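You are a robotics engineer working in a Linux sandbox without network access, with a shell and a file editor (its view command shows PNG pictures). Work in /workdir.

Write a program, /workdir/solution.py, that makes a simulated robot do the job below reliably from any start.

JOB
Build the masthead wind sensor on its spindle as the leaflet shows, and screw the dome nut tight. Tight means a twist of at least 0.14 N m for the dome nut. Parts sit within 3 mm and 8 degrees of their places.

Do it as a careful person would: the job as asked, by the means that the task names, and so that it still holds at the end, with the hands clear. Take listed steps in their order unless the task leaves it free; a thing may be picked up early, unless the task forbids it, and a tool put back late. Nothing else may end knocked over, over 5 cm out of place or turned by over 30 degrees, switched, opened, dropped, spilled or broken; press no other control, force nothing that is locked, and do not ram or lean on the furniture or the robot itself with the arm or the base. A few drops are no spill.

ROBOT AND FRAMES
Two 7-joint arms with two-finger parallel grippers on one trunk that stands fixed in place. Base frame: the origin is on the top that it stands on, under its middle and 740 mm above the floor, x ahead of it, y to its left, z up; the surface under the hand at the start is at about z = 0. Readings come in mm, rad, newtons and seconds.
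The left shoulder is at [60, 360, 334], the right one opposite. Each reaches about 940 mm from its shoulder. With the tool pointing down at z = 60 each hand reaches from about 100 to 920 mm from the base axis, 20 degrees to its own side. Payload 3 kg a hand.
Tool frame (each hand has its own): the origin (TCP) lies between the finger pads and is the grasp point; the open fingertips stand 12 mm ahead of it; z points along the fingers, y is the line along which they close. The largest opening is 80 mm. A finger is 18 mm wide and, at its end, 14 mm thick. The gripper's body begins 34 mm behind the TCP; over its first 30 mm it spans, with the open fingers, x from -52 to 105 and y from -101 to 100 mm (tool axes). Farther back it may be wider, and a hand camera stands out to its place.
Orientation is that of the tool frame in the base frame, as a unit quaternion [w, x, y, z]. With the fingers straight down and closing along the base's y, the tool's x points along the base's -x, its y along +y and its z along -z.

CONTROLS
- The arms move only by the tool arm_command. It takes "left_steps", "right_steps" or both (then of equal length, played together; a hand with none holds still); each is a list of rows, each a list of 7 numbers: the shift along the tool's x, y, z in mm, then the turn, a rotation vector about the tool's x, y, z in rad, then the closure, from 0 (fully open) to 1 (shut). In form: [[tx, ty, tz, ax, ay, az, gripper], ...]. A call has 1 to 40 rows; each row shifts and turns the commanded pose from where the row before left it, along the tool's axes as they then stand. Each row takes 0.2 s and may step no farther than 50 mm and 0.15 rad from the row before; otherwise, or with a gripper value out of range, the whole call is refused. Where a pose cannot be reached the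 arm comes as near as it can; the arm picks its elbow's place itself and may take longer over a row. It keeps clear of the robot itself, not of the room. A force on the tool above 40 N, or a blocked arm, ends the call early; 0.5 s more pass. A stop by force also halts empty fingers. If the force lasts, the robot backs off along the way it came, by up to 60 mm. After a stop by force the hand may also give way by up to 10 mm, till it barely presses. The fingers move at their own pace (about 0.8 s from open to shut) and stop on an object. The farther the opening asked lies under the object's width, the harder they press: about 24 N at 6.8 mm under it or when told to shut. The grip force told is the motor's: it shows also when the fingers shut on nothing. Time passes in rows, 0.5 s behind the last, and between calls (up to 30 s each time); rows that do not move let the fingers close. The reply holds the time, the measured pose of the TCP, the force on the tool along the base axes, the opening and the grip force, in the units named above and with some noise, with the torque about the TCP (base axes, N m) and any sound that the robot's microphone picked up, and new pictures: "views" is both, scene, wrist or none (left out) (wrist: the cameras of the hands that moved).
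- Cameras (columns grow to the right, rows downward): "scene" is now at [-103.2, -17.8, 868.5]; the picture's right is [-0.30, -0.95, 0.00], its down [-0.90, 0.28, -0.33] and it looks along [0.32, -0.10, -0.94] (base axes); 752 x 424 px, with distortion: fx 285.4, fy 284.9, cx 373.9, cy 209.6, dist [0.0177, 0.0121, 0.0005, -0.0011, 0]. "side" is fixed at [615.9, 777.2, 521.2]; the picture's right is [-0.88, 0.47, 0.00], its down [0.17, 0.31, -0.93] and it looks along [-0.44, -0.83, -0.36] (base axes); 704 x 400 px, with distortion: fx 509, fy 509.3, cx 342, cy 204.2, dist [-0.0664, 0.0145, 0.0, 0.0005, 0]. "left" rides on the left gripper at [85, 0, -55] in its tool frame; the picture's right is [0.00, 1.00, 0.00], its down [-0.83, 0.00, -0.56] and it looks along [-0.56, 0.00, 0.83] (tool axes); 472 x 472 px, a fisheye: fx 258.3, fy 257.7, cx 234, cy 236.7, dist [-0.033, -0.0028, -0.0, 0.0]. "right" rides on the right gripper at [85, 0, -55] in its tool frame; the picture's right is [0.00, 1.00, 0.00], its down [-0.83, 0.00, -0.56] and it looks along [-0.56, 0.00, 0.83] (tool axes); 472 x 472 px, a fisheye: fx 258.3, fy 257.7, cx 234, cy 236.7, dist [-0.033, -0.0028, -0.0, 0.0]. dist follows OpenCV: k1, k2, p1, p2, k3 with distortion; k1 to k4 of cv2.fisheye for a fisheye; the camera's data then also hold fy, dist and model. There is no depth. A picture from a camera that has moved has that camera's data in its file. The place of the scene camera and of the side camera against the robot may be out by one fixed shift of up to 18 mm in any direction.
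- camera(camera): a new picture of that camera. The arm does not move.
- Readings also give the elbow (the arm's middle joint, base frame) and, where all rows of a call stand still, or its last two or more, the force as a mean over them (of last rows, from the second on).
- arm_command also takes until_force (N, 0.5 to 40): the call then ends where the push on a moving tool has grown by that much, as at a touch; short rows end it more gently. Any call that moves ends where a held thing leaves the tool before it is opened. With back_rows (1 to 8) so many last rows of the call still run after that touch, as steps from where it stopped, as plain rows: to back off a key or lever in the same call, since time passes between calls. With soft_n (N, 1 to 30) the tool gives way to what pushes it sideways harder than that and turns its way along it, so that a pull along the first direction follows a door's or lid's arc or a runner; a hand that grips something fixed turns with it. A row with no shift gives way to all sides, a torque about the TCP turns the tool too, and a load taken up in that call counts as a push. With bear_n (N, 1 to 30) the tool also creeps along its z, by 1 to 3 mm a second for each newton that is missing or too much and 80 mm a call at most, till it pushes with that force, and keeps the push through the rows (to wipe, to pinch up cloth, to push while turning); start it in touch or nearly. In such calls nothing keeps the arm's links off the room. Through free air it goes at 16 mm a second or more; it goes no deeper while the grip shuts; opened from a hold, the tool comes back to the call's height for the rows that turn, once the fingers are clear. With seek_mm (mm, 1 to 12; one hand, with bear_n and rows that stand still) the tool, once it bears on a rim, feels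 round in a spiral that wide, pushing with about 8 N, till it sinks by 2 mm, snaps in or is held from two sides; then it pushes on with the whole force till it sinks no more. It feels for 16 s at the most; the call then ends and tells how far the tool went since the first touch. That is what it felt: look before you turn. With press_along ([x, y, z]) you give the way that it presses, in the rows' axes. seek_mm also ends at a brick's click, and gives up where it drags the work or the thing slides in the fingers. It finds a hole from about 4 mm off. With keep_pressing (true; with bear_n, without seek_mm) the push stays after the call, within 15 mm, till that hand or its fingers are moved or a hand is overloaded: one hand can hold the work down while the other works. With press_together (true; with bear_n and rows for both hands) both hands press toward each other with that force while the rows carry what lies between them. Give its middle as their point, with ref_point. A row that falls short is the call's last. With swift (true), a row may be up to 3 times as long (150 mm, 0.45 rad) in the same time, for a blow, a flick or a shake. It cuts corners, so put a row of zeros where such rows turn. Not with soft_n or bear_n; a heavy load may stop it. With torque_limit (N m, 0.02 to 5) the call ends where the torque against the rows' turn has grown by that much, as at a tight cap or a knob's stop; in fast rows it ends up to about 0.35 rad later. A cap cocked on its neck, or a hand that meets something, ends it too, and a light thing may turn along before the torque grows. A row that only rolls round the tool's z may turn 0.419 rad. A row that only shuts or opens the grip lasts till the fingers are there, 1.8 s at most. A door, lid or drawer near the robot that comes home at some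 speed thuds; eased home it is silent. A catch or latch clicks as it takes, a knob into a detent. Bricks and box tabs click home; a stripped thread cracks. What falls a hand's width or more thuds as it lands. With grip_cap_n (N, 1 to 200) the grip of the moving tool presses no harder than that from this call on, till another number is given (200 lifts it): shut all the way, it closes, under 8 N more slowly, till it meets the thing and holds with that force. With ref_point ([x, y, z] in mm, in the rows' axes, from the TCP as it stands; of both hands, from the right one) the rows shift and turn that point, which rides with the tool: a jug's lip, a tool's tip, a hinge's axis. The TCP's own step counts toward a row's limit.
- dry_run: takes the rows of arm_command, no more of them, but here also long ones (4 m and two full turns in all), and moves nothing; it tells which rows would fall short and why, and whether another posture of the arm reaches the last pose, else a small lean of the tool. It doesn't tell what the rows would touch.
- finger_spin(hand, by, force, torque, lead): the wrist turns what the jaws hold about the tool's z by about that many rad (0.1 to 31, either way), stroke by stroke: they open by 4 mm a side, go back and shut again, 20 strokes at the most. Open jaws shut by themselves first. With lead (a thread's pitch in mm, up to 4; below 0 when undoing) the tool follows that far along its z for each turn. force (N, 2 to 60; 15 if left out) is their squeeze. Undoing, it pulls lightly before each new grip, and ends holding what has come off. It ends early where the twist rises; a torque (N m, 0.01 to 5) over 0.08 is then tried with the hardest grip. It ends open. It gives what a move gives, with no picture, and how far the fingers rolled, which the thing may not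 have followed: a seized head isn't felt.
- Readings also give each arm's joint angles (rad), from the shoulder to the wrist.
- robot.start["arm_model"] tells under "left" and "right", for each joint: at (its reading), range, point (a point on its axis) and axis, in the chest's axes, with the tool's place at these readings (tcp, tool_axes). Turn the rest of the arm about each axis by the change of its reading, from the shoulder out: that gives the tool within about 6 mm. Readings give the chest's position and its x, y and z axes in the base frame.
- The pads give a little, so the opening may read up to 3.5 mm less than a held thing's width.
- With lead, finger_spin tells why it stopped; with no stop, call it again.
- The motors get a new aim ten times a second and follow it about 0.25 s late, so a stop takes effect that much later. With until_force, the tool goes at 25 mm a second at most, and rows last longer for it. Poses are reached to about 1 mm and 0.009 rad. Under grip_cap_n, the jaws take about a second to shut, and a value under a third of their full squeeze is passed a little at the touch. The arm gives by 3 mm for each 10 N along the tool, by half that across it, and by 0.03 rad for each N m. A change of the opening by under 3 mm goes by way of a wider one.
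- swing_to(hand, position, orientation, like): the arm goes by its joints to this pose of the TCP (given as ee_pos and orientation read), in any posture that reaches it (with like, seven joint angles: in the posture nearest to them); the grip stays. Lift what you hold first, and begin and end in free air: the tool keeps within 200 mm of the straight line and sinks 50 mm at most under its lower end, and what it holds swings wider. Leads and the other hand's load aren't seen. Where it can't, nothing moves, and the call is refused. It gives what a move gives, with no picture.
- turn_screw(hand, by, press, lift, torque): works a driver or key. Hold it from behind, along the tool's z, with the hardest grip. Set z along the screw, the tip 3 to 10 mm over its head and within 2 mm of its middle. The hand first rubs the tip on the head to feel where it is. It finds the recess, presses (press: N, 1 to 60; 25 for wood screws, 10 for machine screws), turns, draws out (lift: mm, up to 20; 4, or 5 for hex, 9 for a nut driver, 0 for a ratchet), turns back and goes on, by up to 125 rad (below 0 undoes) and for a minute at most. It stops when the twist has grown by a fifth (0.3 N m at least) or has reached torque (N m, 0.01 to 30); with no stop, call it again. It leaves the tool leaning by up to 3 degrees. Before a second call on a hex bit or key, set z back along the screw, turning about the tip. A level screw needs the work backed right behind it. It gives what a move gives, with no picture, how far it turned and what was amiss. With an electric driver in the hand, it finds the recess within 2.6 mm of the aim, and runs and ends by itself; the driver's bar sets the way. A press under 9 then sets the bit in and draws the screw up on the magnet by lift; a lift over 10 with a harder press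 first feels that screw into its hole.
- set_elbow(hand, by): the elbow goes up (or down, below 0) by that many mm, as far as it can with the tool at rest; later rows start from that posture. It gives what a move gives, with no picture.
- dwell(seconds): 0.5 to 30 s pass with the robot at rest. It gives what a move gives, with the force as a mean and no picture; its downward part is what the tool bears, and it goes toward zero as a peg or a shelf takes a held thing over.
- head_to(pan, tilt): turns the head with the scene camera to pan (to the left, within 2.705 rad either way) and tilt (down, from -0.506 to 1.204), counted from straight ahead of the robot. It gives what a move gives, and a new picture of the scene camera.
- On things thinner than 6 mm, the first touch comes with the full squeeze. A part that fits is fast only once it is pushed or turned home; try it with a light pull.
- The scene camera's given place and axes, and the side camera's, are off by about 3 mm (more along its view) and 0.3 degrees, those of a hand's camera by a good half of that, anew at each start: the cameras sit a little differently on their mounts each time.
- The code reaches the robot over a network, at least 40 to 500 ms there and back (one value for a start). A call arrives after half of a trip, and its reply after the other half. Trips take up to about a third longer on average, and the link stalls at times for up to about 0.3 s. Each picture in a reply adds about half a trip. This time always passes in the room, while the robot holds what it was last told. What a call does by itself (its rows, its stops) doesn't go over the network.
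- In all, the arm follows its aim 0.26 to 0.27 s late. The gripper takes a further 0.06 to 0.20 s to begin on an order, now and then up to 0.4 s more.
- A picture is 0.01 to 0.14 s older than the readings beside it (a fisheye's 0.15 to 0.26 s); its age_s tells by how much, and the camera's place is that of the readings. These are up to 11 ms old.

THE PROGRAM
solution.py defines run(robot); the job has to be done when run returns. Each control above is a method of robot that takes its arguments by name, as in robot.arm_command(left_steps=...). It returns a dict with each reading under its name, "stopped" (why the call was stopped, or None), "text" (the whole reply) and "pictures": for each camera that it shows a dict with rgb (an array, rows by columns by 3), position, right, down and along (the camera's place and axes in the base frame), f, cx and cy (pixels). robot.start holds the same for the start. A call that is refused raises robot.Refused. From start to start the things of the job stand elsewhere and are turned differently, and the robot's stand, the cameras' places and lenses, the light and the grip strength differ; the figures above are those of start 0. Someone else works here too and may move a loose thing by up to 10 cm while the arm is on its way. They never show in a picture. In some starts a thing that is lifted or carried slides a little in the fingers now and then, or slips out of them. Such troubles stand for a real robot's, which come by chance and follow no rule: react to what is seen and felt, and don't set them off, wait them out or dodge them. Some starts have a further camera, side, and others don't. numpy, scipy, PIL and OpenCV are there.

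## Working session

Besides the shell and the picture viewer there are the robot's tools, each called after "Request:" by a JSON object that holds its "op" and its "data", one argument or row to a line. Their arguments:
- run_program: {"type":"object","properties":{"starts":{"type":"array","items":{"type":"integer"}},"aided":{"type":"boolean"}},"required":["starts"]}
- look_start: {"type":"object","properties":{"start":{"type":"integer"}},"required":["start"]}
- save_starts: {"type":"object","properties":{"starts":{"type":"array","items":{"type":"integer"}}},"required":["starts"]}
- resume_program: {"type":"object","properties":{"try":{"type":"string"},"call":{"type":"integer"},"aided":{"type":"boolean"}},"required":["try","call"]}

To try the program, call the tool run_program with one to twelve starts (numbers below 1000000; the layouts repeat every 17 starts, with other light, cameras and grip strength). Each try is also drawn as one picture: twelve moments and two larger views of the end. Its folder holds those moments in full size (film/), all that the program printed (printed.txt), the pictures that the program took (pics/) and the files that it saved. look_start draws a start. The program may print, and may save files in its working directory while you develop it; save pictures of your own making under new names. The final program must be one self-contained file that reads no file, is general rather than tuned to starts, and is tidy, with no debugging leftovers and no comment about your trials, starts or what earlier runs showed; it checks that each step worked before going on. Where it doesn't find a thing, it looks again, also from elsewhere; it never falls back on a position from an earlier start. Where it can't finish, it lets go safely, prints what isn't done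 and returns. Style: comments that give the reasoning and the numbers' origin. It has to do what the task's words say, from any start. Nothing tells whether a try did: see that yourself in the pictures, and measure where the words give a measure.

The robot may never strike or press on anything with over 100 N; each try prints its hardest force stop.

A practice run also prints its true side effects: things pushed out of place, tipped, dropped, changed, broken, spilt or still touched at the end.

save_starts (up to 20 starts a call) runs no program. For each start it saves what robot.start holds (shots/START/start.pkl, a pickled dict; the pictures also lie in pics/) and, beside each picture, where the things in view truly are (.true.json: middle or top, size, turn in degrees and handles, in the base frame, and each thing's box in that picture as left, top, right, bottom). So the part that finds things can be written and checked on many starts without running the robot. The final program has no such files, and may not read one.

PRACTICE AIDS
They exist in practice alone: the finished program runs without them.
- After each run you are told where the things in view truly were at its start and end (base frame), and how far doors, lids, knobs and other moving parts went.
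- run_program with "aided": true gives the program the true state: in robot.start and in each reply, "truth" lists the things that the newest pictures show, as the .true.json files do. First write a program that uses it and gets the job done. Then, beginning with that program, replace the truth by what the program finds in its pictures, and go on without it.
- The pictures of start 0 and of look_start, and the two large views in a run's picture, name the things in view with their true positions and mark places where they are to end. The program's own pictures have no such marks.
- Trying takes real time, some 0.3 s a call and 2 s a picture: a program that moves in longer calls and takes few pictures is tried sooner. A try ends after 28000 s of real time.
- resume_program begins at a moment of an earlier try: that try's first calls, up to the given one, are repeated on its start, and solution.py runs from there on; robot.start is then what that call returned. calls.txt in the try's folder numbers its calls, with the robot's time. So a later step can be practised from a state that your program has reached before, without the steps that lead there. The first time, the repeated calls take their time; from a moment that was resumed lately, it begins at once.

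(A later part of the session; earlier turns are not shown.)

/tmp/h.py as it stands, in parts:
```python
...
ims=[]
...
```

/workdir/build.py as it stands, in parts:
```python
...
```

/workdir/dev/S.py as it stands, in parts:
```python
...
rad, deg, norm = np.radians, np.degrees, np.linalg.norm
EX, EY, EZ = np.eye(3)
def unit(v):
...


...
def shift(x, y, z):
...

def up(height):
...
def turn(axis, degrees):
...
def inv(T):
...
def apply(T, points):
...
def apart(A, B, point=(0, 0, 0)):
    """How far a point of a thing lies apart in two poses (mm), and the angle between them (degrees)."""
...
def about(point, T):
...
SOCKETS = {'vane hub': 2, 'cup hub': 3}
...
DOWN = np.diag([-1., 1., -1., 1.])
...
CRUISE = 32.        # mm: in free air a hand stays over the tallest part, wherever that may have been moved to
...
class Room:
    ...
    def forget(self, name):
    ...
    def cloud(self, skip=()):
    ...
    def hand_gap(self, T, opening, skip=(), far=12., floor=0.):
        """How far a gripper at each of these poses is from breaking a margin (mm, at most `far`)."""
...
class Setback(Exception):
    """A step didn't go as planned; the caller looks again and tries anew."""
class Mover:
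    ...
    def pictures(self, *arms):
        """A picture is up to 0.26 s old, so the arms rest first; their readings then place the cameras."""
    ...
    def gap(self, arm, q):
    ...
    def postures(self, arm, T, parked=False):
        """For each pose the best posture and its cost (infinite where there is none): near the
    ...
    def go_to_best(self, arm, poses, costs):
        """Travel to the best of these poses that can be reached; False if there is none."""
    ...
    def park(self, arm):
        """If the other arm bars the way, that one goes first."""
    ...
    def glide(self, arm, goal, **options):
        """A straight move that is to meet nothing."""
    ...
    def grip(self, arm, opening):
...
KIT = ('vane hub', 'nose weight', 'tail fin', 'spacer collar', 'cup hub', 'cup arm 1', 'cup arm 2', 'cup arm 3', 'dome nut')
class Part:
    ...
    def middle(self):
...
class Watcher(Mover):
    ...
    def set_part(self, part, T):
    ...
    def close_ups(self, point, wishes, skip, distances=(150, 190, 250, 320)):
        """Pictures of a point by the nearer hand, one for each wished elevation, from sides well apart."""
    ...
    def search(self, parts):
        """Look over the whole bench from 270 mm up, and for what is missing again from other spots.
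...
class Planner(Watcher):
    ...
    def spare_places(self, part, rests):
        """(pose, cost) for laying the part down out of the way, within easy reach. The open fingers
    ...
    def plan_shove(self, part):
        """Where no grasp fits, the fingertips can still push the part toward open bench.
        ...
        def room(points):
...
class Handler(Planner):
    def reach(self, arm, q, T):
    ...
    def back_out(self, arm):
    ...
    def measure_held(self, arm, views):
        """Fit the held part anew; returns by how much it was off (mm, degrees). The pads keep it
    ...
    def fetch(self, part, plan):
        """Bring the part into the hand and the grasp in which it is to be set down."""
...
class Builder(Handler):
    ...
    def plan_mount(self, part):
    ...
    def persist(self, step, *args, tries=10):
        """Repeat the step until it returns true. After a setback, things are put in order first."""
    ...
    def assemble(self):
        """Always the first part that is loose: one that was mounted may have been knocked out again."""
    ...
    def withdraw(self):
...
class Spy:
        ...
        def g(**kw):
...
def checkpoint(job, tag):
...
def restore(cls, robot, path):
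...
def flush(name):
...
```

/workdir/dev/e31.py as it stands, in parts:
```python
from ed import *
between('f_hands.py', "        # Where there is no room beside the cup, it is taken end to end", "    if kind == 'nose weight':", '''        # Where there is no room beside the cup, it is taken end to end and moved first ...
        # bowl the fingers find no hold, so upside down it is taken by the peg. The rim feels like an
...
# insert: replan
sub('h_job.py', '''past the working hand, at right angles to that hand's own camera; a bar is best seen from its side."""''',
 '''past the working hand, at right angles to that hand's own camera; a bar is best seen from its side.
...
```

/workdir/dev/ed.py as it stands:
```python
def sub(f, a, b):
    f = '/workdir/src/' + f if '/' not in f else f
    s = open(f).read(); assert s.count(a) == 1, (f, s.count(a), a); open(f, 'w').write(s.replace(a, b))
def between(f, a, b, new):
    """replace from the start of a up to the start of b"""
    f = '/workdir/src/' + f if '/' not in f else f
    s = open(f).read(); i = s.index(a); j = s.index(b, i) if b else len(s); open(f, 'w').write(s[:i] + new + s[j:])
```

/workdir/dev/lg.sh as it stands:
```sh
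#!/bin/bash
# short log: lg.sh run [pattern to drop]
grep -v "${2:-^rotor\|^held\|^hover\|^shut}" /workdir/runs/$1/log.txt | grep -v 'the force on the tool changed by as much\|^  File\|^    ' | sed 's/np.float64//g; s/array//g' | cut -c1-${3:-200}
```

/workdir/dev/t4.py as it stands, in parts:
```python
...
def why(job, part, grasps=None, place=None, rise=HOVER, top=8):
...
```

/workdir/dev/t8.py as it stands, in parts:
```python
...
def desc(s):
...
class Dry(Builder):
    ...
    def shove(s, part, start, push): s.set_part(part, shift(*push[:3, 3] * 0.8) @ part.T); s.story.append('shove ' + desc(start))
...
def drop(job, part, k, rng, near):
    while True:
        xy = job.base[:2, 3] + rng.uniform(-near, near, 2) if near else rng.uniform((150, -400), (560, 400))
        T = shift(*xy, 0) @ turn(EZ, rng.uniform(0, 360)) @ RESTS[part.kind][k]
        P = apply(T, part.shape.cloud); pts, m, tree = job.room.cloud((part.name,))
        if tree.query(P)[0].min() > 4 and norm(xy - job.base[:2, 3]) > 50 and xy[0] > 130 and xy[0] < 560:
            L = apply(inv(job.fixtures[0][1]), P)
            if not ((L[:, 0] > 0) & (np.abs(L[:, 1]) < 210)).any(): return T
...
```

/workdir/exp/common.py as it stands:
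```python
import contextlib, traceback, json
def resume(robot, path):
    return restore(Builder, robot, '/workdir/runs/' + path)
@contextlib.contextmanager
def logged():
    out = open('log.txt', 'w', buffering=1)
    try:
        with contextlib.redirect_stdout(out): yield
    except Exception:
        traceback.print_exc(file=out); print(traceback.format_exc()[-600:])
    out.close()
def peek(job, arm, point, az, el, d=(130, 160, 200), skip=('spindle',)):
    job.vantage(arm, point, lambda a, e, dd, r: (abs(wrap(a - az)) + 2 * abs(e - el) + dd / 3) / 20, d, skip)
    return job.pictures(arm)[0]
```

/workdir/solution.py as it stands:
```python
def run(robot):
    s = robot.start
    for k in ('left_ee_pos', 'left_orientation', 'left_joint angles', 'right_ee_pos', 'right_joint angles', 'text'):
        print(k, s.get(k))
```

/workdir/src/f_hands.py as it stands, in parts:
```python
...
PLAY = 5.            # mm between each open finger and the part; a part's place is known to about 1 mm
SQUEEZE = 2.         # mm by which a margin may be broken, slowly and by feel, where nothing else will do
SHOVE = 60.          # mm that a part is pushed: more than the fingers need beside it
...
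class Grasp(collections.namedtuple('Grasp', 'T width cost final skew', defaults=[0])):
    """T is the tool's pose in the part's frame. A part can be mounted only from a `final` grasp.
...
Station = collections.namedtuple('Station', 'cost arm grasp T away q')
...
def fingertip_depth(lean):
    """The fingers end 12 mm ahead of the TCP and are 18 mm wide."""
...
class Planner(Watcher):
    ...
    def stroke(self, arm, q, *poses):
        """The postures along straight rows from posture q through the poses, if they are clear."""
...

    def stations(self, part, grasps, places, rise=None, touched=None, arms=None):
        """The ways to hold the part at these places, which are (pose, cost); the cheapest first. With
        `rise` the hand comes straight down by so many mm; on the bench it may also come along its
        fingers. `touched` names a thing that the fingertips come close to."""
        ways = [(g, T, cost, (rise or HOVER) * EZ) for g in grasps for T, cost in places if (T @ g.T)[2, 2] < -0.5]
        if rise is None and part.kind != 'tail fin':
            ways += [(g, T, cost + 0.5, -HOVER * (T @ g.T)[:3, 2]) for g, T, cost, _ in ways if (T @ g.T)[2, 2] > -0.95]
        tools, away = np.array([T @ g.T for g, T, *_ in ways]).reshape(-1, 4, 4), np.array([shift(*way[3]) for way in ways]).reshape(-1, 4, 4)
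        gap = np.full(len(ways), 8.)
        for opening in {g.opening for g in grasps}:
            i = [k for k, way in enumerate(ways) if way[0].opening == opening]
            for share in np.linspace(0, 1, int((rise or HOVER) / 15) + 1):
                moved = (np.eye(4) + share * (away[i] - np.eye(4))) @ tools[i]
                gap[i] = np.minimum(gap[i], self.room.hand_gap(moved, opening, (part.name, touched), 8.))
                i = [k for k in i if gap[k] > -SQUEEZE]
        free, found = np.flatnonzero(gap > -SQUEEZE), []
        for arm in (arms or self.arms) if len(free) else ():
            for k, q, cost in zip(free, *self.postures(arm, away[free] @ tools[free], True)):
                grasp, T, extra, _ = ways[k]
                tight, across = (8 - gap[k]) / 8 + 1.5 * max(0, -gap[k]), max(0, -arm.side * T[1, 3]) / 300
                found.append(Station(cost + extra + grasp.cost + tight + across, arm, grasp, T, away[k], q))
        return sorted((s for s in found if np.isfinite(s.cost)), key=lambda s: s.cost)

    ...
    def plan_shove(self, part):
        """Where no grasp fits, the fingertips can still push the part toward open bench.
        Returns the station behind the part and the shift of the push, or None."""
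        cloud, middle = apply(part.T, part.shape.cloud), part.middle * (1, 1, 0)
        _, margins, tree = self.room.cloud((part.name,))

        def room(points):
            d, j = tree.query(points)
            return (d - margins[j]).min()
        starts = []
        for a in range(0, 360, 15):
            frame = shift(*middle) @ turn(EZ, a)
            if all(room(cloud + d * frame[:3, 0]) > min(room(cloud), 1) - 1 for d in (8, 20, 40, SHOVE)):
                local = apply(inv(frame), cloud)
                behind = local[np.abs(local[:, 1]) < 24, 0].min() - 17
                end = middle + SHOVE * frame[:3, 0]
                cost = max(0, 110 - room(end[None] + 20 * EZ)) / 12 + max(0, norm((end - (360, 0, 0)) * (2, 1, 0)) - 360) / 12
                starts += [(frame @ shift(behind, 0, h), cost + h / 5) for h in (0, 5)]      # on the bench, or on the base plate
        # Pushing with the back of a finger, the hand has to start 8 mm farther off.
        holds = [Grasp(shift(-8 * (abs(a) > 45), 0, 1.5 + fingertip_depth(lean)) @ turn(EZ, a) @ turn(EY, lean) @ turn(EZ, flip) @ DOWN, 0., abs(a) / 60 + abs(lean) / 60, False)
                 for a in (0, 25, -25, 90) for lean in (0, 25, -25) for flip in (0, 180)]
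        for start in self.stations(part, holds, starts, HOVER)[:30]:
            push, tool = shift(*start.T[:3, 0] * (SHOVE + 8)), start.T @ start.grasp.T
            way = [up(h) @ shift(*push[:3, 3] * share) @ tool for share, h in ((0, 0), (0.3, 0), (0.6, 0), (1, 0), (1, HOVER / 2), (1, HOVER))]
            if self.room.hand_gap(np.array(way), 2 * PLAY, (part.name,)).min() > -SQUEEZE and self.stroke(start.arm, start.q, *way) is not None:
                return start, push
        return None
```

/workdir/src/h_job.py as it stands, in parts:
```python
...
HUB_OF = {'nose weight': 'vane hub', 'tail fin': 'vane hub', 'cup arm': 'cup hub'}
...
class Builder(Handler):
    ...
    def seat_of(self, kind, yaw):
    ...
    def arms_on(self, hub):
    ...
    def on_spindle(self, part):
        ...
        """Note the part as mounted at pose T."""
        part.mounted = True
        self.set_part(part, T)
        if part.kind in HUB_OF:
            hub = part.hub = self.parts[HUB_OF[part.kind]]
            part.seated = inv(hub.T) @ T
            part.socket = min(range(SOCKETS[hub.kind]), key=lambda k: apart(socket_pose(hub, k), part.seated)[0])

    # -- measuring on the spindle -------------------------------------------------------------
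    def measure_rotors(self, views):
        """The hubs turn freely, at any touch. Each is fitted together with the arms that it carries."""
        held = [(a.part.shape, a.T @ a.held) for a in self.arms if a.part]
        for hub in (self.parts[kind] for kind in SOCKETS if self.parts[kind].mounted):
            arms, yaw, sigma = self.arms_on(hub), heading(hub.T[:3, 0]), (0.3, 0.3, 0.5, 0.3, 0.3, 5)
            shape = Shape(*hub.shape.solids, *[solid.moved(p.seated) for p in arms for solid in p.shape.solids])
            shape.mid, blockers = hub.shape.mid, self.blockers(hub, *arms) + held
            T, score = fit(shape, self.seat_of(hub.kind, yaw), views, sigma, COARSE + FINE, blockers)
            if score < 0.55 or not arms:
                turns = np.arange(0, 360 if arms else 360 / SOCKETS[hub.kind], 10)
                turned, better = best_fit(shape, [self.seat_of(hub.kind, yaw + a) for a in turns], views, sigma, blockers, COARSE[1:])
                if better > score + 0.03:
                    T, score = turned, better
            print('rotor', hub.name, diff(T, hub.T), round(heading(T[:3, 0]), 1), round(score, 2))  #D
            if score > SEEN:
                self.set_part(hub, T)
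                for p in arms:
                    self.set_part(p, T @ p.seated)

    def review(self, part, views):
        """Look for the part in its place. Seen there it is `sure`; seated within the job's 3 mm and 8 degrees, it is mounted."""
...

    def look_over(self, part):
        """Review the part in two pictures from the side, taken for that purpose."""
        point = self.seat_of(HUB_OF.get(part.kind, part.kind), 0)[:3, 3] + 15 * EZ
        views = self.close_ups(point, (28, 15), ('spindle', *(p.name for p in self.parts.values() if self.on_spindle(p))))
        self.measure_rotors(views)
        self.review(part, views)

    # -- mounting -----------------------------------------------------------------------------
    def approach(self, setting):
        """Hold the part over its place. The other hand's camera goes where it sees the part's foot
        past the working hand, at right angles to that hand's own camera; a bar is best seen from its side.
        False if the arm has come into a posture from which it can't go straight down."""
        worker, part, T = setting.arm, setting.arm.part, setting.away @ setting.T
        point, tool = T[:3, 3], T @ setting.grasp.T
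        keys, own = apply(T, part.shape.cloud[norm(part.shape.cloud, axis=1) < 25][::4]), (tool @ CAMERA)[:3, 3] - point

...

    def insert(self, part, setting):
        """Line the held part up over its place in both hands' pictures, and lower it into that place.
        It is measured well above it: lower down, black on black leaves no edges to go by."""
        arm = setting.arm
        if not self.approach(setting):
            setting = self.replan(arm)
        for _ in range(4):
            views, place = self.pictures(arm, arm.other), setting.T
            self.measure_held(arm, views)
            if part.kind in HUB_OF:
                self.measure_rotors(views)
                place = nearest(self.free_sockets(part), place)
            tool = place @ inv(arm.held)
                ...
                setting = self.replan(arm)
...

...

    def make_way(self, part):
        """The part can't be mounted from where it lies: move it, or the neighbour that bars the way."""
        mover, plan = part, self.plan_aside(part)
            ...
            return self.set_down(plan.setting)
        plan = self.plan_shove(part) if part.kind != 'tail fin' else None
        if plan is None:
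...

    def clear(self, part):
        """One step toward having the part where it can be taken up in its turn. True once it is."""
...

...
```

```bash
cat /tmp/a.txt /tmp/b.txt | cut -c1-200; uptime
```

```text
L0 prep [] 90
   ok   cup arm 1 r1.8(l17 w36)>l0.4(l0 w7)  [5s]
   ok   cup arm 2 l1.4(l7 w36)>r0.3(l0 w7)  [5s]
   ok   cup arm 3 l1.4(l2 w36)>r0.8(l10 w7)  [4s]
L1 prep ['cup arm 2:l1.3(l7 w36)-l2.0(l7 w36) aside'] 90
   ok   cup arm 1 r0.4(l7 w36)>l0.3(l0 w7)  [5s]
   ok   cup arm 2 l0.4(l7 w36)>r0.2(l0 w7)  [5s]
   ok   cup arm 3 r1.0(l17 w36)>l0.3(l0 w7)  [5s]
L2 prep [] 90
   ok   cup arm 1 l2.3(l12 w36)>r0.5(l10 w7)  [5s]
   ok   cup arm 2 r0.4(l17 w36)>l0.3(l0 w7)  [5s]
   ok   cup arm 3 l0.8(l7 w36)>r0.2(l0 w7)  [5s]
L3 prep ['cup arm 1:r1.2(l7 w36)-r1.0(l7 w36) aside'] 90
   ok   cup arm 1 r0.3(l7 w36)>l0.3(l0 w7)  [6s]
   ok   cup arm 2 l1.5(l7 w36)>r0.5(l0 w7)  [5s]
   ok   cup arm 3 l0.5(l7 w36)>r0.5(l0 w7)  [5s]
L4 prep ['spacer collar:l1.0(l42 w38)-l1.6(l42 w38) aside'] 90
   ok   nose weight l2.5(l21 w7)-l3.1(l1 w7) aside | l1.7(l14 w14)>r3.3(l4 w8) aside | l1.2(l17 w8)-l1.0(l0 w8)  [49s]
   ok   cup arm 1 l1.9(l14 w36)>r1.3(l20 w7)  [6s]
   ok   cup arm 2 r5.4(l0 w68)-r5.5(l0 w68) aside | r0.9(l7 w36)>l0.5(l0 w7)  [10s]
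   ok   cup arm 3 l2.0(l14 w36)>r1.3(l20 w7)  [5s]
L5 prep ['cup arm 1:r0.9(l7 w36)-r1.2(l7 w36) aside'] 90
   ok   cup arm 1 r0.3(l7 w36)>l0.2(l0 w7)  [4s]
   ok   cup arm 2 r0.5(l17 w36)>l0.3(l0 w7)  [5s]
   ok   cup arm 3 r2.9(l14 w36)-r1.9(l14 w36) aside | r0.4(l7 w36)>l0.3(l0 w7)  [10s]
L6 prep ['cup arm 2:r2.0(l12 w36)-r3.0(l12 w36) aside'] 90
   ok   cup arm 1 r3.1(l22 w36)>l0.7(l10 w7)  [4s]
   ok   cup arm 2 r0.3(l7 w36)>l0.3(l0 w7)  [4s]
   ok   cup arm 3 r0.9(l17 w36)>l0.6(l0 w7)  [4s]
L7 prep ['spacer collar:l0.1(l42 w38)-l2.3(l42 w38) aside'] 90
   ok   cup arm 1 r0.4(l7 w36)>l0.3(l0 w7)  [5s]
   ok   cup arm 2 r1.1(l17 w36)>l0.6(l0 w7)  [4s]
   ok   cup arm 3 r2.2(l22 w36)>l0.7(l10 w7)  [3s]
L8 prep ['cup arm 2:l1.8(l7 w36)-l1.8(l7 w36) aside'] 90
   ok   cup arm 1 l0.3(l7 w36)>r0.3(l0 w7)  [4s]
   ok   cup arm 2 l0.3(l7 w36)>r0.5(l0 w7)  [4s]
   ok   cup arm 3 r0.4(l7 w36)>l0.5(l0 w7)  [6s]
L9 prep [] 90
   ok   cup arm 1 r0.9(l7 w36)>l0.3(l0 w7)  [6s]
   ok   cup arm 2 l6.0(l15 w36)>r1.2(l20 w7)  [7s]
   ok   cup arm 3 r0.5(l7 w36)>l0.3(l0 w7)  [5s]
L10 prep ['cup arm 3:r0.7(l7 w36)-r2.2(l7 w36) aside'] 90
   ok   nose weight r0.9(l7 w8)-r2.5(l7 w8) aside | l1.3(l29 w8)-l0.6(l12 w8)  [18s]
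   ok   cup arm 1 r1.2(l12 w36)>l0.7(l10 w7)  [5s]
   ok   cup arm 2 r0.5(l17 w36)>l0.3(l0 w7)  [4s]
   ok   cup arm 3 r0.3(l7 w36)>l0.6(l0 w7)  [5s]
L11 prep [] 90
   ok   cup arm 1 l1.2(l7 w36)>r0.2(l0 w7)  [5s]
   ok   cup arm 2 r0.6(l2 w36)>l0.6(l10 w7)  [3s]
   ok   cup arm 3 l1.4(l17 w36)>r0.4(l0 w7)  [4s]
L12 prep ['cup arm 1:l0.5(l7 w36)-l1.9(l7 w36) aside'] 90
   ok   cup arm 1 l0.3(l7 w36)>r0.3(l0 w7)  [3s]
   ok   cup arm 2 l0.6(l17 w36)>r0.4(l0 w7)  [4s]
   ok   cup arm 3 r1.8(l12 w36)>l0.6(l10 w7)  [4s]
L13 prep ['cup arm 1:r0.7(l7 w36)-r1.5(l7 w36) aside', 'dome nut:r0.7(l0 w36)-r2.2(l0 w36) aside'] 90
   ok   nose weight r6.3(l25 w8)-r6.9(l25 w8) aside | r1.4(l29 w8)-r0.9(l12 w8)  [6s]
   ok   cup arm 1 r0.4(l7 w36)>l0.2(l0 w7)  [4s]
   ok   cup arm 2 r1.1(l14 w36)-r1.7(l14 w36) aside | r0.5(l7 w36)>l0.3(l0 w7)  [12s]
   ok   cup arm 3 r0.5(l7 w36)>l0.3(l0 w7)  [4s]
L14 prep ['cup arm 3:r2.3(l22 w36)-r2.0(l22 w36) aside'] 70
   ok   nose weight r3.3(l4 w8)-r3.3(l4 w8) aside | r0.6(l17 w8)-r1.8(l0 w8)  [11s]
   ok   cup arm 1 l1.2(l12 w36)>r1.0(l10 w7)  [5s]
   ok   cup arm 2 l3.4(l22 w36)>r1.0(l10 w7)  [4s]
   ok   cup arm 3 l0.7(l7 w36)>r0.8(l0 w7)  [4s]
L15 prep [] 90
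   ok   spacer collar r4.9(l30 w38)-r2.6(l30 w38) aside | r0.1(l42 w38)-r1.2(l42 w38)  [24s]
   ok   cup arm 1 r0.6(l7 w36)>l0.3(l0 w7)  [5s]
   ok   cup arm 2 r2.0(l7 w36)>l0.6(l0 w7)  [5s]
   ok   cup arm 3 r0.7(l2 w36)>l0.7(l10 w7)  [5s]
L16 prep ['cup arm 3:l1.2(l7 w36)-l2.2(l7 w36) aside'] 90
   ok   cup arm 1 l1.6(l12 w36)>r0.5(l10 w7)  [4s]
   ok   cup arm 2 r0.9(l2 w36)>l0.6(l10 w7)  [4s]
   ok   cup arm 3 l0.4(l7 w36)>r0.3(l0 w7)  [5s]
 02:24:50 up  8:55,  0 users,  load average: 1.06, 1.82, 1.53
```

```bash
cd /workdir; grep checkpoint runs/030_start66/log.txt; cat > exp/x17.py <<'E'
def toss(job, part, arm, want=None):
    """let the held part fall on open bench, from a random leaning pose"""
    rng = job.random; job.park(arm.other); job.room.forget(part.name)
    spots = job.spare_places(part, [(np.eye(4), 0)])
    poses = []
    for T, c in spots * 12:
        R = turn(EZ, rng.uniform(0, 360)) @ turn(EX, rng.uniform(20, 65)) @ turn(EZ, rng.uniform(0, 360)) @ DOWN
        if want is not None and not want(R @ arm.held): continue
        for h in range(70, 170, 10):
            G = shift(*T[:2, 3], h) @ R
            if job.room.hand_gap(G, 60, floor=CRUISE)[0] > 8 and apply(G @ arm.held, part.shape.cloud)[:, 2].min() > CRUISE + 8:
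                poses.append(G); break
    poses = np.array(poses)
    assert job.go_to_best(arm, poses, poses[:, 2, 3] / 50)
    part.T, part.sure, arm.part = arm.T @ arm.held, False, None
    job.grip(arm, 60); job.robot.dwell(seconds=1.5)
    print('TOSSED', part.name, part.T.round(2)[:3].tolist())
def run(robot):
    with logged():
        job = resume(robot, '030_start66/ck_cuphub.pkl')
        for name in KIT[5:8]:
            part = job.parts[name]
            plan = job.plan_mount(part); job.fetch(part, plan)
            job.measure_held(plan.setting.arm, job.pictures(plan.setting.arm))
            toss(job, part, plan.setting.arm, lambda T: T[2, 1] < -0.7)
            print(job.persist(job.mount, part)); flush(name.replace(' ', '')); checkpoint(job, name.replace(' ', ''))
        print(job.assemble(), job.twist); job.withdraw(); flush('last')
E
python3 build.py exp/common.py exp/x17.py
```

```text
== checkpoint survey at call 73 clock 139.3
== checkpoint prepared at call 73 clock 139.3
== checkpoint vanehub at call 97 clock 234.3
== checkpoint noseweight at call 149 clock 334.6
== checkpoint tailfin at call 183 clock 400.5
== checkpoint spacercollar at call 235 clock 501.1
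== checkpoint cuphub at call 259 clock 545.8
== checkpoint cuparm1 at call 302 clock 628.2
== checkpoint cuparm2 at call 345 clock 721.9
== checkpoint cuparm3 at call 388 clock 804.5
== checkpoint nut_on at call 407 clock 862.6
== checkpoint tight at call 426 clock 1064.8
== checkpoint end at call 440 clock 1087.2
```

Request:
{"op": "resume_program", "data": {
  "try": "030_start66",
  "call": 259,
  "aided": true
}}

```text
start 66: the program ran to its end; ended at 1512 s after 405 calls; force stops 0; side effects: none; picture: runs/032_start66/film.png
truly, at the start (base frame, mm): vane hub middle [206.0, 216.0, 15.0], turned 62.0 degrees; spacer collar middle [196.0, 386.0, 8.0], turned -169.0 degrees; cup hub middle [452.0, -120.0, 15.0], turned 106.0 degrees; tail fin middle [318.0, 372.0, 34.0], turned 0.0 degrees; nose weight middle [328.0, 210.0, 7.0], turned -1.0 degrees; cup arm middle [385.0, -141.0, 7.0], turned 149.0 degrees; cup arm middle [305.0, -309.0, 7.0], turned 95.0 degrees; cup arm middle [343.0, -83.0, 7.0], turned -91.0 degrees; dome nut middle [268.0, -32.0, 11.0], turned 135.0 degrees; leaflet middle [621.0, 32.0, 133.0], turned -93.0 degrees
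truly, at the end (base frame, mm): vane hub middle [320.0, 80.0, 77.0], turned 90.0 degrees; spacer collar middle [320.0, 80.0, 99.0], turned -91.0 degrees; cup hub middle [320.0, 80.0, 122.0], turned 179.0 degrees; tail fin middle [319.0, 152.0, 88.0], turned 90.0 degrees; nose weight middle [320.0, 42.0, 80.0], turned -90.0 degrees; cup arm middle [336.0, 40.0, 130.0], turned -61.0 degrees; cup arm middle [344.0, 216.0, 7.0], turned 57.0 degrees; cup arm middle [347.0, 114.0, 130.0], turned 59.0 degrees; dome nut middle [268.0, -32.0, 11.0], turned 135.0 degrees
```

```bash
cd /workdir; dev/lg.sh 032_start66 '^rotor' 230
```

```text
hover cup arm 1 right d=[-0.05 -0.29  0.01] r=[ 0.  -0.5 -0.7] 0.77
shut right cup arm 1 34.2 36.5 0
held cup arm 1 2 d=[-3.74  0.75 -3.95] r=[ 0.1 -5.3 -1.2] 0.71
shut left cup arm 1 6.6 7.4 0
held cup arm 1 1 d=[-2.13 -0.    0.94] r=[ 0.  -0.6 -0. ] 0.82
TOSSED cup arm 1 [[0.83, 0.38, 0.41, 428.0], [-0.53, 0.32, 0.78, 324.15], [0.16, -0.87, 0.47, 112.69]]
Setback: no hand gets at the cup arm 1.
Setback: no hand gets at the cup arm 1.
Setback: no hand gets at the cup arm 1.
Setback: no hand gets at the cup arm 1.
Setback: no hand gets at the cup arm 1.
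Setback: no hand gets at the cup arm 1.
Setback: no hand gets at the cup arm 1.
Setback: no hand gets at the cup arm 1.
Setback: no hand gets at the cup arm 1.
Setback: no hand gets at the cup arm 1.
False
== checkpoint cuparm1 at call 378 clock 842.7
hover cup arm 2 right d=[ 0.25 -0.78  0.22] r=[-0.1 -0.5  0.1] 0.77
shut right cup arm 2 34.7 36.5 0
held cup arm 2 2 d=[-0.14  0.56 -0.56] r=[-1.6 -0.2 -0.5] 0.75
shut left cup arm 2 6.9 7.4 0
held cup arm 2 1 d=[ 0.89 -0.   -0.34] r=[-0.   1.5 -0. ] 0.73
TOSSED cup arm 2 [[0.26, -0.62, -0.74, 476.3], [0.95, 0.29, 0.1, -340.16], [0.15, -0.73, 0.67, 91.14]]
plan cup arm 2 right 1.8 left 0.3
hover cup arm 2 right d=[-1.38 -0.2   0.08] r=[-0.4 -0.5 -0.4] 0.82
shut right cup arm 2 7.9 8.800000000000004 0
held cup arm 2 2 d=[ 0.68  0.   -1.38] r=[0. 0. 0.] 0.76
shut left cup arm 2 6.9 7.4 0
held cup arm 2 2 d=[ 0.19 -0.   -0.87] r=[-0.   1.4  0. ] 0.76
down cup arm 2 d=[ 0.14 -0.06  0.38] r=[ 0.1 -0.   0.1] [-0.6  0.2  2.1]
placed cup arm 2 d=[ 0.07 -0.18 -0.73] r=[2.8 0.9 0.4] 0.83
True
== checkpoint cuparm2 at call 468 clock 1017.6
hover cup arm 3 right d=[ 0.71  0.19 -0.14] r=[-0.2  0.5 -1.4] 0.7
shut right cup arm 3 37.2 36.5 0
held cup arm 3 2 d=[-0.04 -0.12 -0.18] r=[-0.6 -0.1  0.5] 0.78
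shut left cup arm 3 7.0 7.4 0
held cup arm 3 1 d=[-0.5  -0.    0.08] r=[-0. -0. -0.] 0.8
TOSSED cup arm 3 [[-0.94, -0.3, -0.17, 450.7], [0.32, -0.57, -0.76, 338.49], [0.13, -0.77, 0.63, 99.52]]
plan cup arm 3 left 0.5 right 0.5
hover cup arm 3 left d=[-0.3  -0.45 -0.09] r=[-0.1  0.1  0. ] 0.78
shut left cup arm 3 34.6 36.5 0
held cup arm 3 2 d=[ 0.37  0.34 -1.78] r=[-2.3 -0.  -0.7] 0.76
shut right cup arm 3 6.8 7.4 0
held cup arm 3 2 d=[-0.01  0.   -0.74] r=[ 0.   0.5 -0. ] 0.75
down cup arm 3 d=[-0.22  0.3   0.67] r=[-0.  -0.2 -0.1] [-0.3  0.4  2.9]
placed cup arm 3 d=[-0.02 -0.18 -0.06] r=[-2.2  3.2  0.1] 0.85
placed cup arm 2 d=[-0.18 -0.24  0.1 ] r=[4.2 0.2 1. ] 0.73
True
== checkpoint cuparm3 at call 545 clock 1168.0
Setback: no hand gets at the cup arm 1.
Setback: no hand gets at the cup arm 1.
Setback: no hand gets at the cup arm 1.
Setback: no hand gets at the cup arm 1.
Setback: no hand gets at the cup arm 1.
Setback: no hand gets at the cup arm 1.
Setback: no hand gets at the cup arm 1.
Setback: no hand gets at the cup arm 1.
Setback: no hand gets at the cup arm 1.
Setback: no hand gets at the cup arm 1.
False None
```

```bash
cd /workdir/dev; cat t5.py; cat > t12.py <<'E'
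from t8 import *
from t5 import draw
job = restore(Builder, None, '/workdir/runs/032_start66/ck_cuparm1.pkl')
part = job.parts['cup arm 1']; print(part.T.round(2), part.middle, part.sure)
print({p.name: p.middle.round().tolist() for p in job.parts.values()}, [T[:3,3].round() for _, T in job.fixtures])
why(job, part)
print(job.plan_shove(part))
E
python3 t12.py
```

```text
import sys; sys.path.insert(0, '/workdir/dev')
from t4 import *
def draw(job, centre, half=200, s=2.2, extra=()):
    n = int(2 * half * s); im = np.full((n, n, 3), 255, np.uint8)
    def px(P): return np.c_[n / 2 - (P[:, 1] - centre[1]) * s, n / 2 - (P[:, 0] - centre[0]) * s].astype(int)
    for name, (P, m) in job.room.things.items():
        P = P[np.argsort(P[:, 2])]
        for (u, v), z in zip(px(P), P[:, 2]):
            if z < 300: cv2.circle(im, (u, v), 1, (int(min(255, z * 1.5)), 60, 200 - int(min(200, z))), -1)
        c = px(P[:1] * 0 + P.mean(0))[0]; cv2.putText(im, name, tuple(c + 10), 0, 0.4, (0, 0, 0))
    for P in extra:
        for u, v in px(P): cv2.circle(im, (u, v), 1, (0, 200, 0), -1)
    return im
if __name__ == '__main__':
    ims = []
    for n, name in ((4, 'cup arm 2'), (13, 'nose weight'), (14, 'cup arm 3'), (15, 'spacer collar'), (16, 'cup arm 1'), (4, 'nose weight')):
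        job = setup(n)
        if n == 4: job.set_part(job.parts['nose weight'], unkeep('/workdir/runs/021_start38/insp_noseweight.pkl')['T'])
        part = job.parts[name]; print('=== layout', n); why(job, part, top=4); ims.append(draw(job, part.middle, 130, 1.9))
    sheet('/workdir/v/a.png', ims, 3)
[[  0.52  -0.16   0.84 325.11]
 [  0.82  -0.19  -0.54 194.05]
 [  0.25   0.97   0.04   4.87]
 [  0.     0.     0.     1.  ]] [344.36 216.33   6.71] False
{'vane hub': [320.0, 80.0, 77.0], 'nose weight': [320.0, 42.0, 79.0], 'tail fin': [320.0, 153.0, 88.0], 'spacer collar': [320.0, 80.0, 99.0], 'cup hub': [320.0, 80.0, 121.0], 'cup arm 1': [344.0, 216.0, 7.0], 'cup arm 2': [385.0, -141.0, 7.0], 'cup arm 3': [343.0, -83.0, 7.0], 'dome nut': [268.0, -33.0, 9.0]} [array([528.,  36.,   0.]), array([ 299., -189.,    0.]), array([259., 339.,   0.])]
cup arm 1 42 Counter({'tail fin': 42})
  gap -4.7 tail fin z=[ 0.07 -0.28 -0.96] x=[ 0.22  0.94 -0.26] final=False w=36 skew=0
  gap -5.3 tail fin z=[ 0.03 -0.01 -1.  ] x=[-0.54 -0.84 -0.01] final=False w=36 skew=0
  gap -5.6 tail fin z=[-0.1  -0.22 -0.97] x=[-0.54 -0.81  0.24] final=False w=36 skew=0
  gap -5.7 tail fin z=[ 0.07 -0.28 -0.96] x=[-0.22 -0.94  0.26] final=False w=36 skew=0
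  gap -6.7 tail fin z=[ 0.12 -0.05 -0.99] x=[ 0.19  0.98 -0.02] final=False w=36 skew=0
  gap -6.8 tail fin z=[ 0.25 -0.28 -0.93] x=[ 0.12 -0.94  0.32] final=False w=36 skew=0
  gap -6.8 tail fin z=[ 0.25 -0.28 -0.93] x=[-0.12  0.94 -0.32] final=False w=36 skew=0
  gap -7.3 tail fin z=[-0.07  0.14 -0.99] x=[-0.97 -0.23  0.04] final=False w=36 skew=0
None
```

View /workdir/runs/032_start66/film.png

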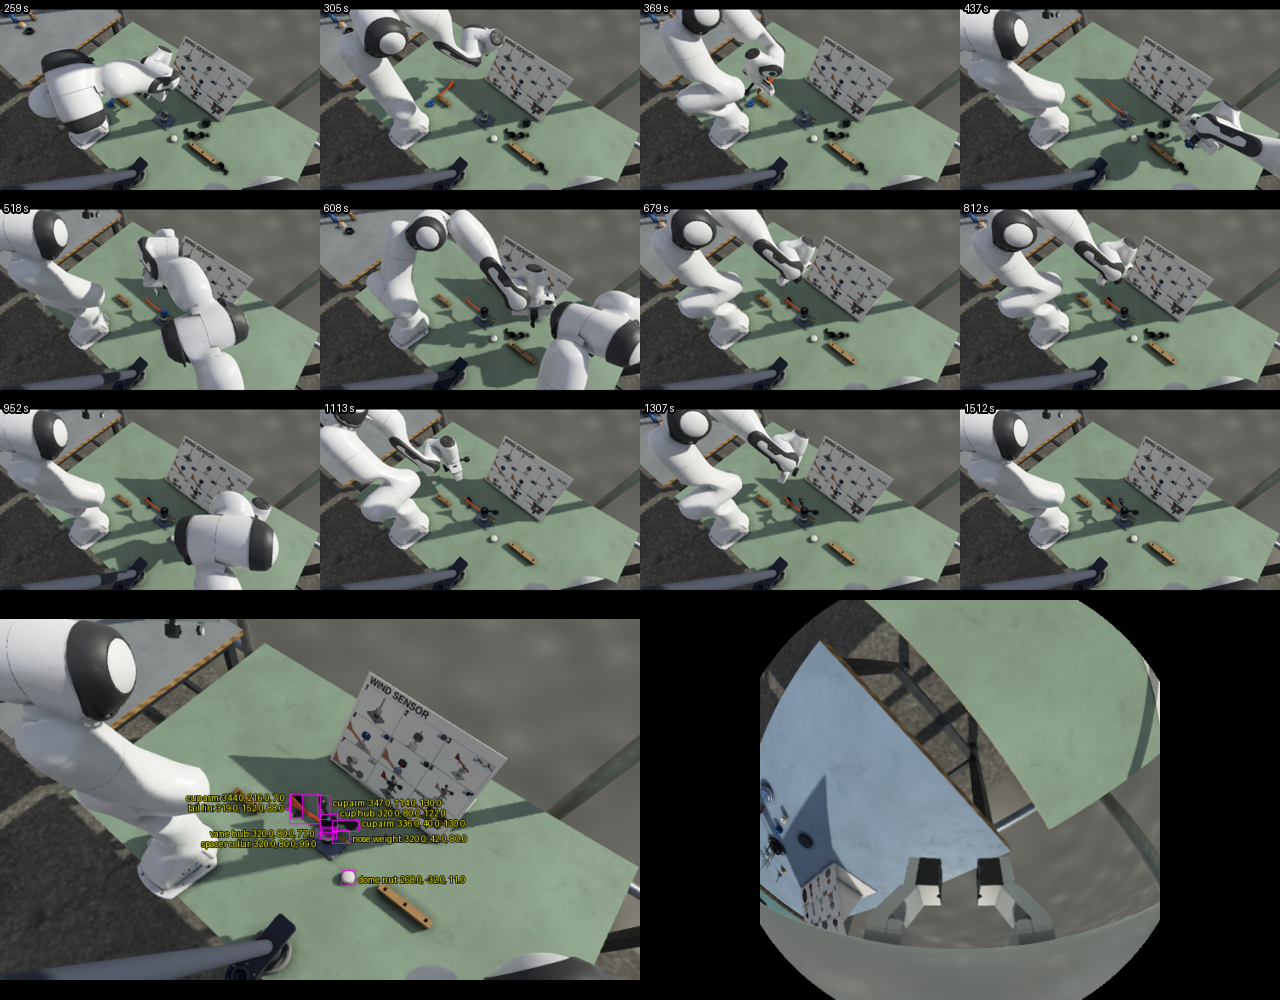

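```bash
cd /workdir/dev; cat > e32.py <<'E'
from ed import *
between('f_hands.py', "                starts += [(frame @ shift(behind, 0, h)", None, '''                # On the bench or on the base plate; off the middle, where the mast leaves no room.
                starts += [(frame @ shift(behind, y, h), cost + h / 5 + abs(y) / 8) for h in (0, 5) for y in (0, 12, -12)]
        # Pushing with the back of a finger, the hand has to start 8 mm farther off.
        holds = [Grasp(shift(-8 * (abs(a) > 45), 0, 1.5 + fingertip_depth(lean)) @ turn(EZ, a) @ turn(EY, lean) @ turn(EZ, flip) @ DOWN, 0., abs(a) / 60 + abs(lean) / 60, False)
                 for a in (0, 30, -30, 60, -60, 90) for lean in (0, 27, -27, 45, -45) for flip in (0, 180)]
        for start in self.stations(part, holds, starts, most=300)[:60]:
            push, tool = shift(*start.T[:3, 0] * (SHOVE + 8)), start.T @ start.grasp.T
            way = [shift(*push[:3, 3] * along + start.away[:3, 3] * out) @ tool for along, out in ((0, 0), (0.3, 0), (0.6, 0), (1, 0), (1, 0.5), (1, 1))]
            if (self.room.hand_gap(np.array(way), 2 * PLAY, (part.name,)).min() > -SQUEEZE
                    and self.room.hand_gap(tool, 2 * PLAY)[0] > -SQUEEZE and self.stroke(start.arm, start.q, *way) is not None):
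                return start, push
        return None
''')
sub('f_hands.py', "rise=None, touched=None, arms=None):", "rise=None, touched=None, arms=None, most=None):")
sub('f_hands.py', "fingers. `touched` names a thing that the fingertips come close to.", "fingers. `touched` names a thing that the fingertips come close to; `most` limits the search.")
between('f_hands.py', "        free, found = np.flatnonzero(gap > -SQUEEZE), []", "        return sorted((s for s in found", '''        costs = np.array([cost + g.cost for g, _, cost, _ in ways]) + (8 - gap) / 8 + 1.5 * np.maximum(0, -gap)
        free, found = [k for k in np.argsort(costs) if gap[k] > -SQUEEZE][:most], []
        for arm in (arms or self.arms) if free else ():
            for k, q, cost in zip(free, *self.postures(arm, away[free] @ tools[free], True)):
                grasp, T = ways[k][:2]
                found.append(Station(cost + costs[k] + max(0, -arm.side * T[1, 3]) / 300, arm, grasp, T, away[k], q))
''')
sub('h_job.py', '''                self.set_part(hub, T)
                for p in arms:
                    self.set_part(p, T @ p.seated)
''', '''                self.set_rotor(hub, T)
''')
sub('h_job.py', '''    # -- measuring on the spindle''', '''    def set_rotor(self, hub, T):
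        self.set_part(hub, T)
        for part in self.arms_on(hub):
            self.set_part(part, T @ part.seated)

    # -- measuring on the spindle''')
between('h_job.py', "    def look_over(", "    # -- mounting ---", '''    def look_over(self, part):
        """Review the part in two pictures from the side, taken for that purpose."""
        point = self.seat_of(HUB_OF.get(part.kind, part.kind), 0)[:3, 3] + 15 * EZ
        views = self.close_ups(point, (28, 15), ('spindle', *(p.name for p in self.parts.values() if self.on_spindle(p))))
        self.measure_rotors(views)
        self.review(part, views)

''')
sub('h_job.py', '''    def make_way(self, part):
        """The part can't be mounted from where it lies: move it, or the neighbour that bars the way."""''', '''    def plan_swivel(self, part, hub):
        """How the open fingers, astride one of the hub's arms, can turn those arms away from a part
        that lies below: the station, and the tool's poses from there on. None if it gains no room."""
        arms, axis = self.arms_on(hub), self.base[:3, 3]
        if not arms:
            return None
        spot = part.middle + 30 * unit((part.middle - axis) * (1, 1, 0))       # where a hand would be, leaning away from the mast
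        points = np.vstack([apply(p.T, p.shape.cloud) for p in arms])
        room = {a: min(130, norm((apply(about(axis, turn(EZ, a)), points) - spot)[:, :2], axis=1).min()) - abs(a) / 6 for a in range(-120, 121, 20)}
        turns = [a for a in sorted(room, key=room.get, reverse=True) if room[a] > room[0] + 12]
        picks = sorted((pick for p in arms for pick in self.picks(p)), key=lambda pick: pick.cost)[:20] if turns else []
        for a in turns:
            for pick in picks:
                way = [about(axis, turn(EZ, b)) @ pick.T @ pick.grasp.T for b in np.linspace(0, a, abs(a) // 10 + 1)]
                way += [shift(*pick.away[:3, 3] * share) @ way[-1] for share in (0.3, 0.6, 1)]
                if (self.room.hand_gap(np.array(way), pick.grasp.opening, (hub.name, *(p.name for p in arms))).min() > 0
                        and self.stroke(pick.arm, pick.q, *way) is not None):
                    return pick, way[:-3]
        return None

    def swivel_rotor(self, hub, pick, way):
        arm = pick.arm
        self.park(arm.other)
        self.grip(arm, pick.grasp.opening)
        self.reach(arm, pick.q, pick.away @ way[0])
        for tool in way:
            arm.exit = pick.away @ arm.aim if tool is not way[0] else arm.aim
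            self.set_rotor(hub, tool @ inv(way[0]) @ hub.T if tool is way[-1] else hub.T)
            self.glide(arm, tool, step=6, until_force=4)
        arm.exit = pick.away @ arm.aim
        self.back_out(arm)
        self.measure_rotors(self.side_views(hub))

    def make_way(self, part):
        """The part can't be mounted from where it lies: move it, or what bars the way to it."""''')
between('h_job.py', "    def swivel_rotor(", "    def make_way(", '''    def turn_rotor(self, hub, pick, way):
        arm, held = pick.arm, inv(way[0]) @ hub.T
        self.park(arm.other)
        self.grip(arm, pick.grasp.opening)
        self.reach(arm, pick.q, pick.away @ way[0])
        for tool in way:
            arm.exit = pick.away @ tool
            self.glide(arm, tool, step=6, until_force=4)
            self.set_rotor(hub, tool @ held)
        self.back_out(arm)
        self.measure_rotors(self.side_views(hub.kind))

''')
sub('h_job.py', "def plan_swivel(", "def plan_turn(")
between('h_job.py', "    def look_over(", "    # -- mounting ---", '''    def side_views(self, kind):
        """Two pictures of the spindle, at the height of that round part."""
        point = self.seat_of(kind, 0)[:3, 3] + 15 * EZ
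        return self.close_ups(point, (28, 15), ('spindle', *(p.name for p in self.parts.values() if self.on_spindle(p))))

    def look_over(self, part):
        views = self.side_views(HUB_OF.get(part.kind, part.kind))
        self.measure_rotors(views)
        self.review(part, views)

''')
between('h_job.py', "        plan = self.plan_shove(part) if", "    def clear(", '''        plan = self.plan_shove(part) if part.kind != 'tail fin' or part.middle[2] < 20 else None      # not in its rack
        if plan:
            return self.shove(part, *plan)
        for hub in (self.parts[kind] for kind in SOCKETS):
            plan = self.plan_turn(part, hub)
            if plan:
                return self.turn_rotor(hub, *plan)
        part.sure = False
        raise Setback(f'no hand gets at the {part.name}')

''')
sub('/workdir/dev/t8.py', "    def insert(s", "    def turn_rotor(s, hub, pick, way): s.set_rotor(hub, way[-1] @ inv(way[0]) @ hub.T); s.story.append(f'turn {hub.name} {apart(way[0], way[-1])[1]:.0f} ' + desc(pick))\n    def insert(s")
between('/workdir/dev/t8.py', "        P = apply(T, part.shape.cloud); pts", "            L = apply(inv", '''        if (np.abs(xy - job.base[:2, 3]) < (42, 50)).all(): T = up(5) @ T
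        P = apply(T, part.shape.cloud); pts, m, tree = job.room.cloud((part.name,))
        rel = P - job.base[:3, 3]; hit = (np.abs(rel[:, :2]) < (42, 50)).all(1) & (rel[:, 2] < 4.5)
        if cKDTree(pts[pts[:, 2] > 5.5]).query(P)[0].min() > 2 and not hit.any() and norm(rel[:, :2], axis=1).min() > 20 and xy[0] > 130 and xy[0] < 560:
''')
E
python3 e32.py; cd ..; python3 build.py; cd dev; cat >> t12.py <<'E'
t0 = time.process_time(); print(job.plan_shove(part)[0].cost, time.process_time() - t0)
t0 = time.process_time(); p = job.plan_turn(part, job.parts['vane hub']); print(desc(p[0]), apart(p[1][0], p[1][-1]), time.process_time() - t0)
E
python3 t12.py | tail -12
```

```text
 [  0.     0.     0.     1.  ]] [344.36 216.33   6.71] False
{'vane hub': [320.0, 80.0, 77.0], 'nose weight': [320.0, 42.0, 79.0], 'tail fin': [320.0, 153.0, 88.0], 'spacer collar': [320.0, 80.0, 99.0], 'cup hub': [320.0, 80.0, 121.0], 'cup arm 1': [344.0, 216.0, 7.0], 'cup arm 2': [385.0, -141.0, 7.0], 'cup arm 3': [343.0, -83.0, 7.0], 'dome nut': [268.0, -33.0, 9.0]} [array([528.,  36.,   0.]), array([ 299., -189.,    0.]), array([259., 339.,   0.])]
cup arm 1 42 Counter({'tail fin': 42})
  gap -4.7 tail fin z=[ 0.07 -0.28 -0.96] x=[ 0.22  0.94 -0.26] final=False w=36 skew=0
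  gap -5.3 tail fin z=[ 0.03 -0.01 -1.  ] x=[-0.54 -0.84 -0.01] final=False w=36 skew=0
  gap -5.6 tail fin z=[-0.1  -0.22 -0.97] x=[-0.54 -0.81  0.24] final=False w=36 skew=0
  gap -5.7 tail fin z=[ 0.07 -0.28 -0.96] x=[-0.22 -0.94  0.26] final=False w=36 skew=0
  gap -6.7 tail fin z=[ 0.12 -0.05 -0.99] x=[ 0.19  0.98 -0.02] final=False w=36 skew=0
  gap -6.8 tail fin z=[ 0.25 -0.28 -0.93] x=[ 0.12 -0.94  0.32] final=False w=36 skew=0
  gap -6.8 tail fin z=[ 0.25 -0.28 -0.93] x=[-0.12  0.94 -0.32] final=False w=36 skew=0
  gap -7.3 tail fin z=[-0.07  0.14 -0.99] x=[-0.97 -0.23  0.04] final=False w=36 skew=0
NoneTraceback (most recent call last):
  File "/workdir/dev/t12.py", line 8, in <module>
    t0 = time.process_time(); print(job.plan_shove(part)[0].cost, time.process_time() - t0)
                                    ~~~~~~~~~~~~~~~~~~~~^^^
TypeError: 'NoneType' object is not subscriptable
```

```bash
cd /workdir/dev; cat > t12.py <<'E'
from t8 import *
from t5 import draw
job = restore(Builder, None, '/workdir/runs/032_start66/ck_cuparm1.pkl')
part = job.parts['cup arm 1']
st = job.stations
def spy(*a, **k):
    t0 = time.process_time(); r = st(*a, **k); print(len(a[1]), len(a[2]), len(r), time.process_time() - t0); spy.r = r; return r
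job.stations = spy
print(job.plan_shove(part))
for s in spy.r[:8]:
    tool = s.T @ s.grasp.T; push = s.T[:3, 0] * 68
    way = [shift(*push * along + s.away[:3, 3] * out) @ tool for along, out in ((0, 0), (0.3, 0), (0.6, 0), (1, 0), (1, 0.5), (1, 1))]
    print(desc(s), push.round(), job.room.hand_gap(np.array(way), 10, (part.name,)), job.room.hand_gap(tool, 10), job.stroke(s.arm, s.q, *way) is not None)
t0 = time.process_time(); p = job.plan_turn(part, job.parts['vane hub']); print(p and (desc(p[0]), apart(p[1][0], p[1][-1])), time.process_time() - t0)
print({k: (v[0].min(0).round().tolist(), v[0].max(0).round().tolist()) for k, v in job.room.things.items()})
E
python3 t12.py | tail -32
```

```text
60 126 333 44.060941002999996
None
l5.3(l27 w0) [48. 48.  0.] [  5.06  -4.43 -11.33 -21.11 -21.2  -20.84] [2.73] False
l5.5(l0 w0) [-68.   0.   0.] [  8.   -10.93  -9.58 -19.67 -19.67 -17.97] [4.78] True
r5.5(l27 w0) [48. 48.  0.] [  5.06  -4.43 -11.33 -21.11 -21.2  -20.84] [2.73] True
l5.6(l27 w0) [-66.  18.   0.] [  7.     7.    -7.62 -19.69 -21.12 -13.3 ] [2.98] True
r5.6(l45 w0) [66. 18.  0.] [ -0.6   -5.7   -6.27 -20.73 -21.46 -21.16] [-0.6] False
l5.7(l0 w0) [-66. -18.   0.] [  8.    -9.21 -10.26 -20.95 -21.49 -21.49] [5.08] True
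l5.8(l27 w0) [-68.   0.   0.] [  7.     7.    -5.15 -14.85 -13.62  -7.26] [3.13] True
l5.9(l27 w0) [48. 48.  0.] [  5.06  -4.43 -11.33 -21.11 -13.71  -7.49] [2.73] False
20 1 6 0.4473285120000057
26 1 28 0.6596888910000018
('r1.2(l16 w8)', (np.float64(40.43230711612551), np.float64(60.00000000000001))) 1.3432537500000024
{'stand': ([-158.0, -49.0, -0.0], [72.0, 49.0, 804.0]), 'head': ([-219.0, -130.0, 780.0], [40.0, 130.0, 1000.0]), 'left foot': ([-95.0, 264.0, -0.0], [136.0, 456.0, 230.0]), 'right foot': ([-95.0, -456.0, -0.0], [136.0, -264.0, 230.0]), 'base': ([278.0, 30.0, 0.0], [362.0, 130.0, 62.0]), 'spindle': ([316.0, 76.0, 62.0], [324.0, 84.0, 148.0]), 'racks': ([248.0, -269.0, 0.0], [310.0, 389.0, 22.0]), 'leaflet': ([517.0, -184.0, -0.0], [733.0, 246.0, 263.0]), 'dome nut': ([249.0, -51.0, 0.0], [286.0, -15.0, 18.0]), 'cup arm 2': ([356.0, -174.0, -0.0], [416.0, -116.0, 24.0]), 'cup arm 3': ([325.0, -114.0, 0.0], [362.0, -49.0, 24.0]), 'vane hub': ([298.0, 58.0, 62.0], [341.0, 101.0, 91.0]), 'nose weight': ([312.0, 13.0, 67.0], [327.0, 71.0, 91.0]), 'tail fin': ([316.0, 88.0, 56.0], [324.0, 217.0, 113.0]), 'spacer collar': ([301.0, 61.0, 90.0], [340.0, 99.0, 108.0]), 'cup hub': ([298.0, 58.0, 107.0], [341.0, 101.0, 136.0]), 'cup arm 1': ([310.0, 186.0, -0.0], [369.0, 245.0, 24.0])}
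```

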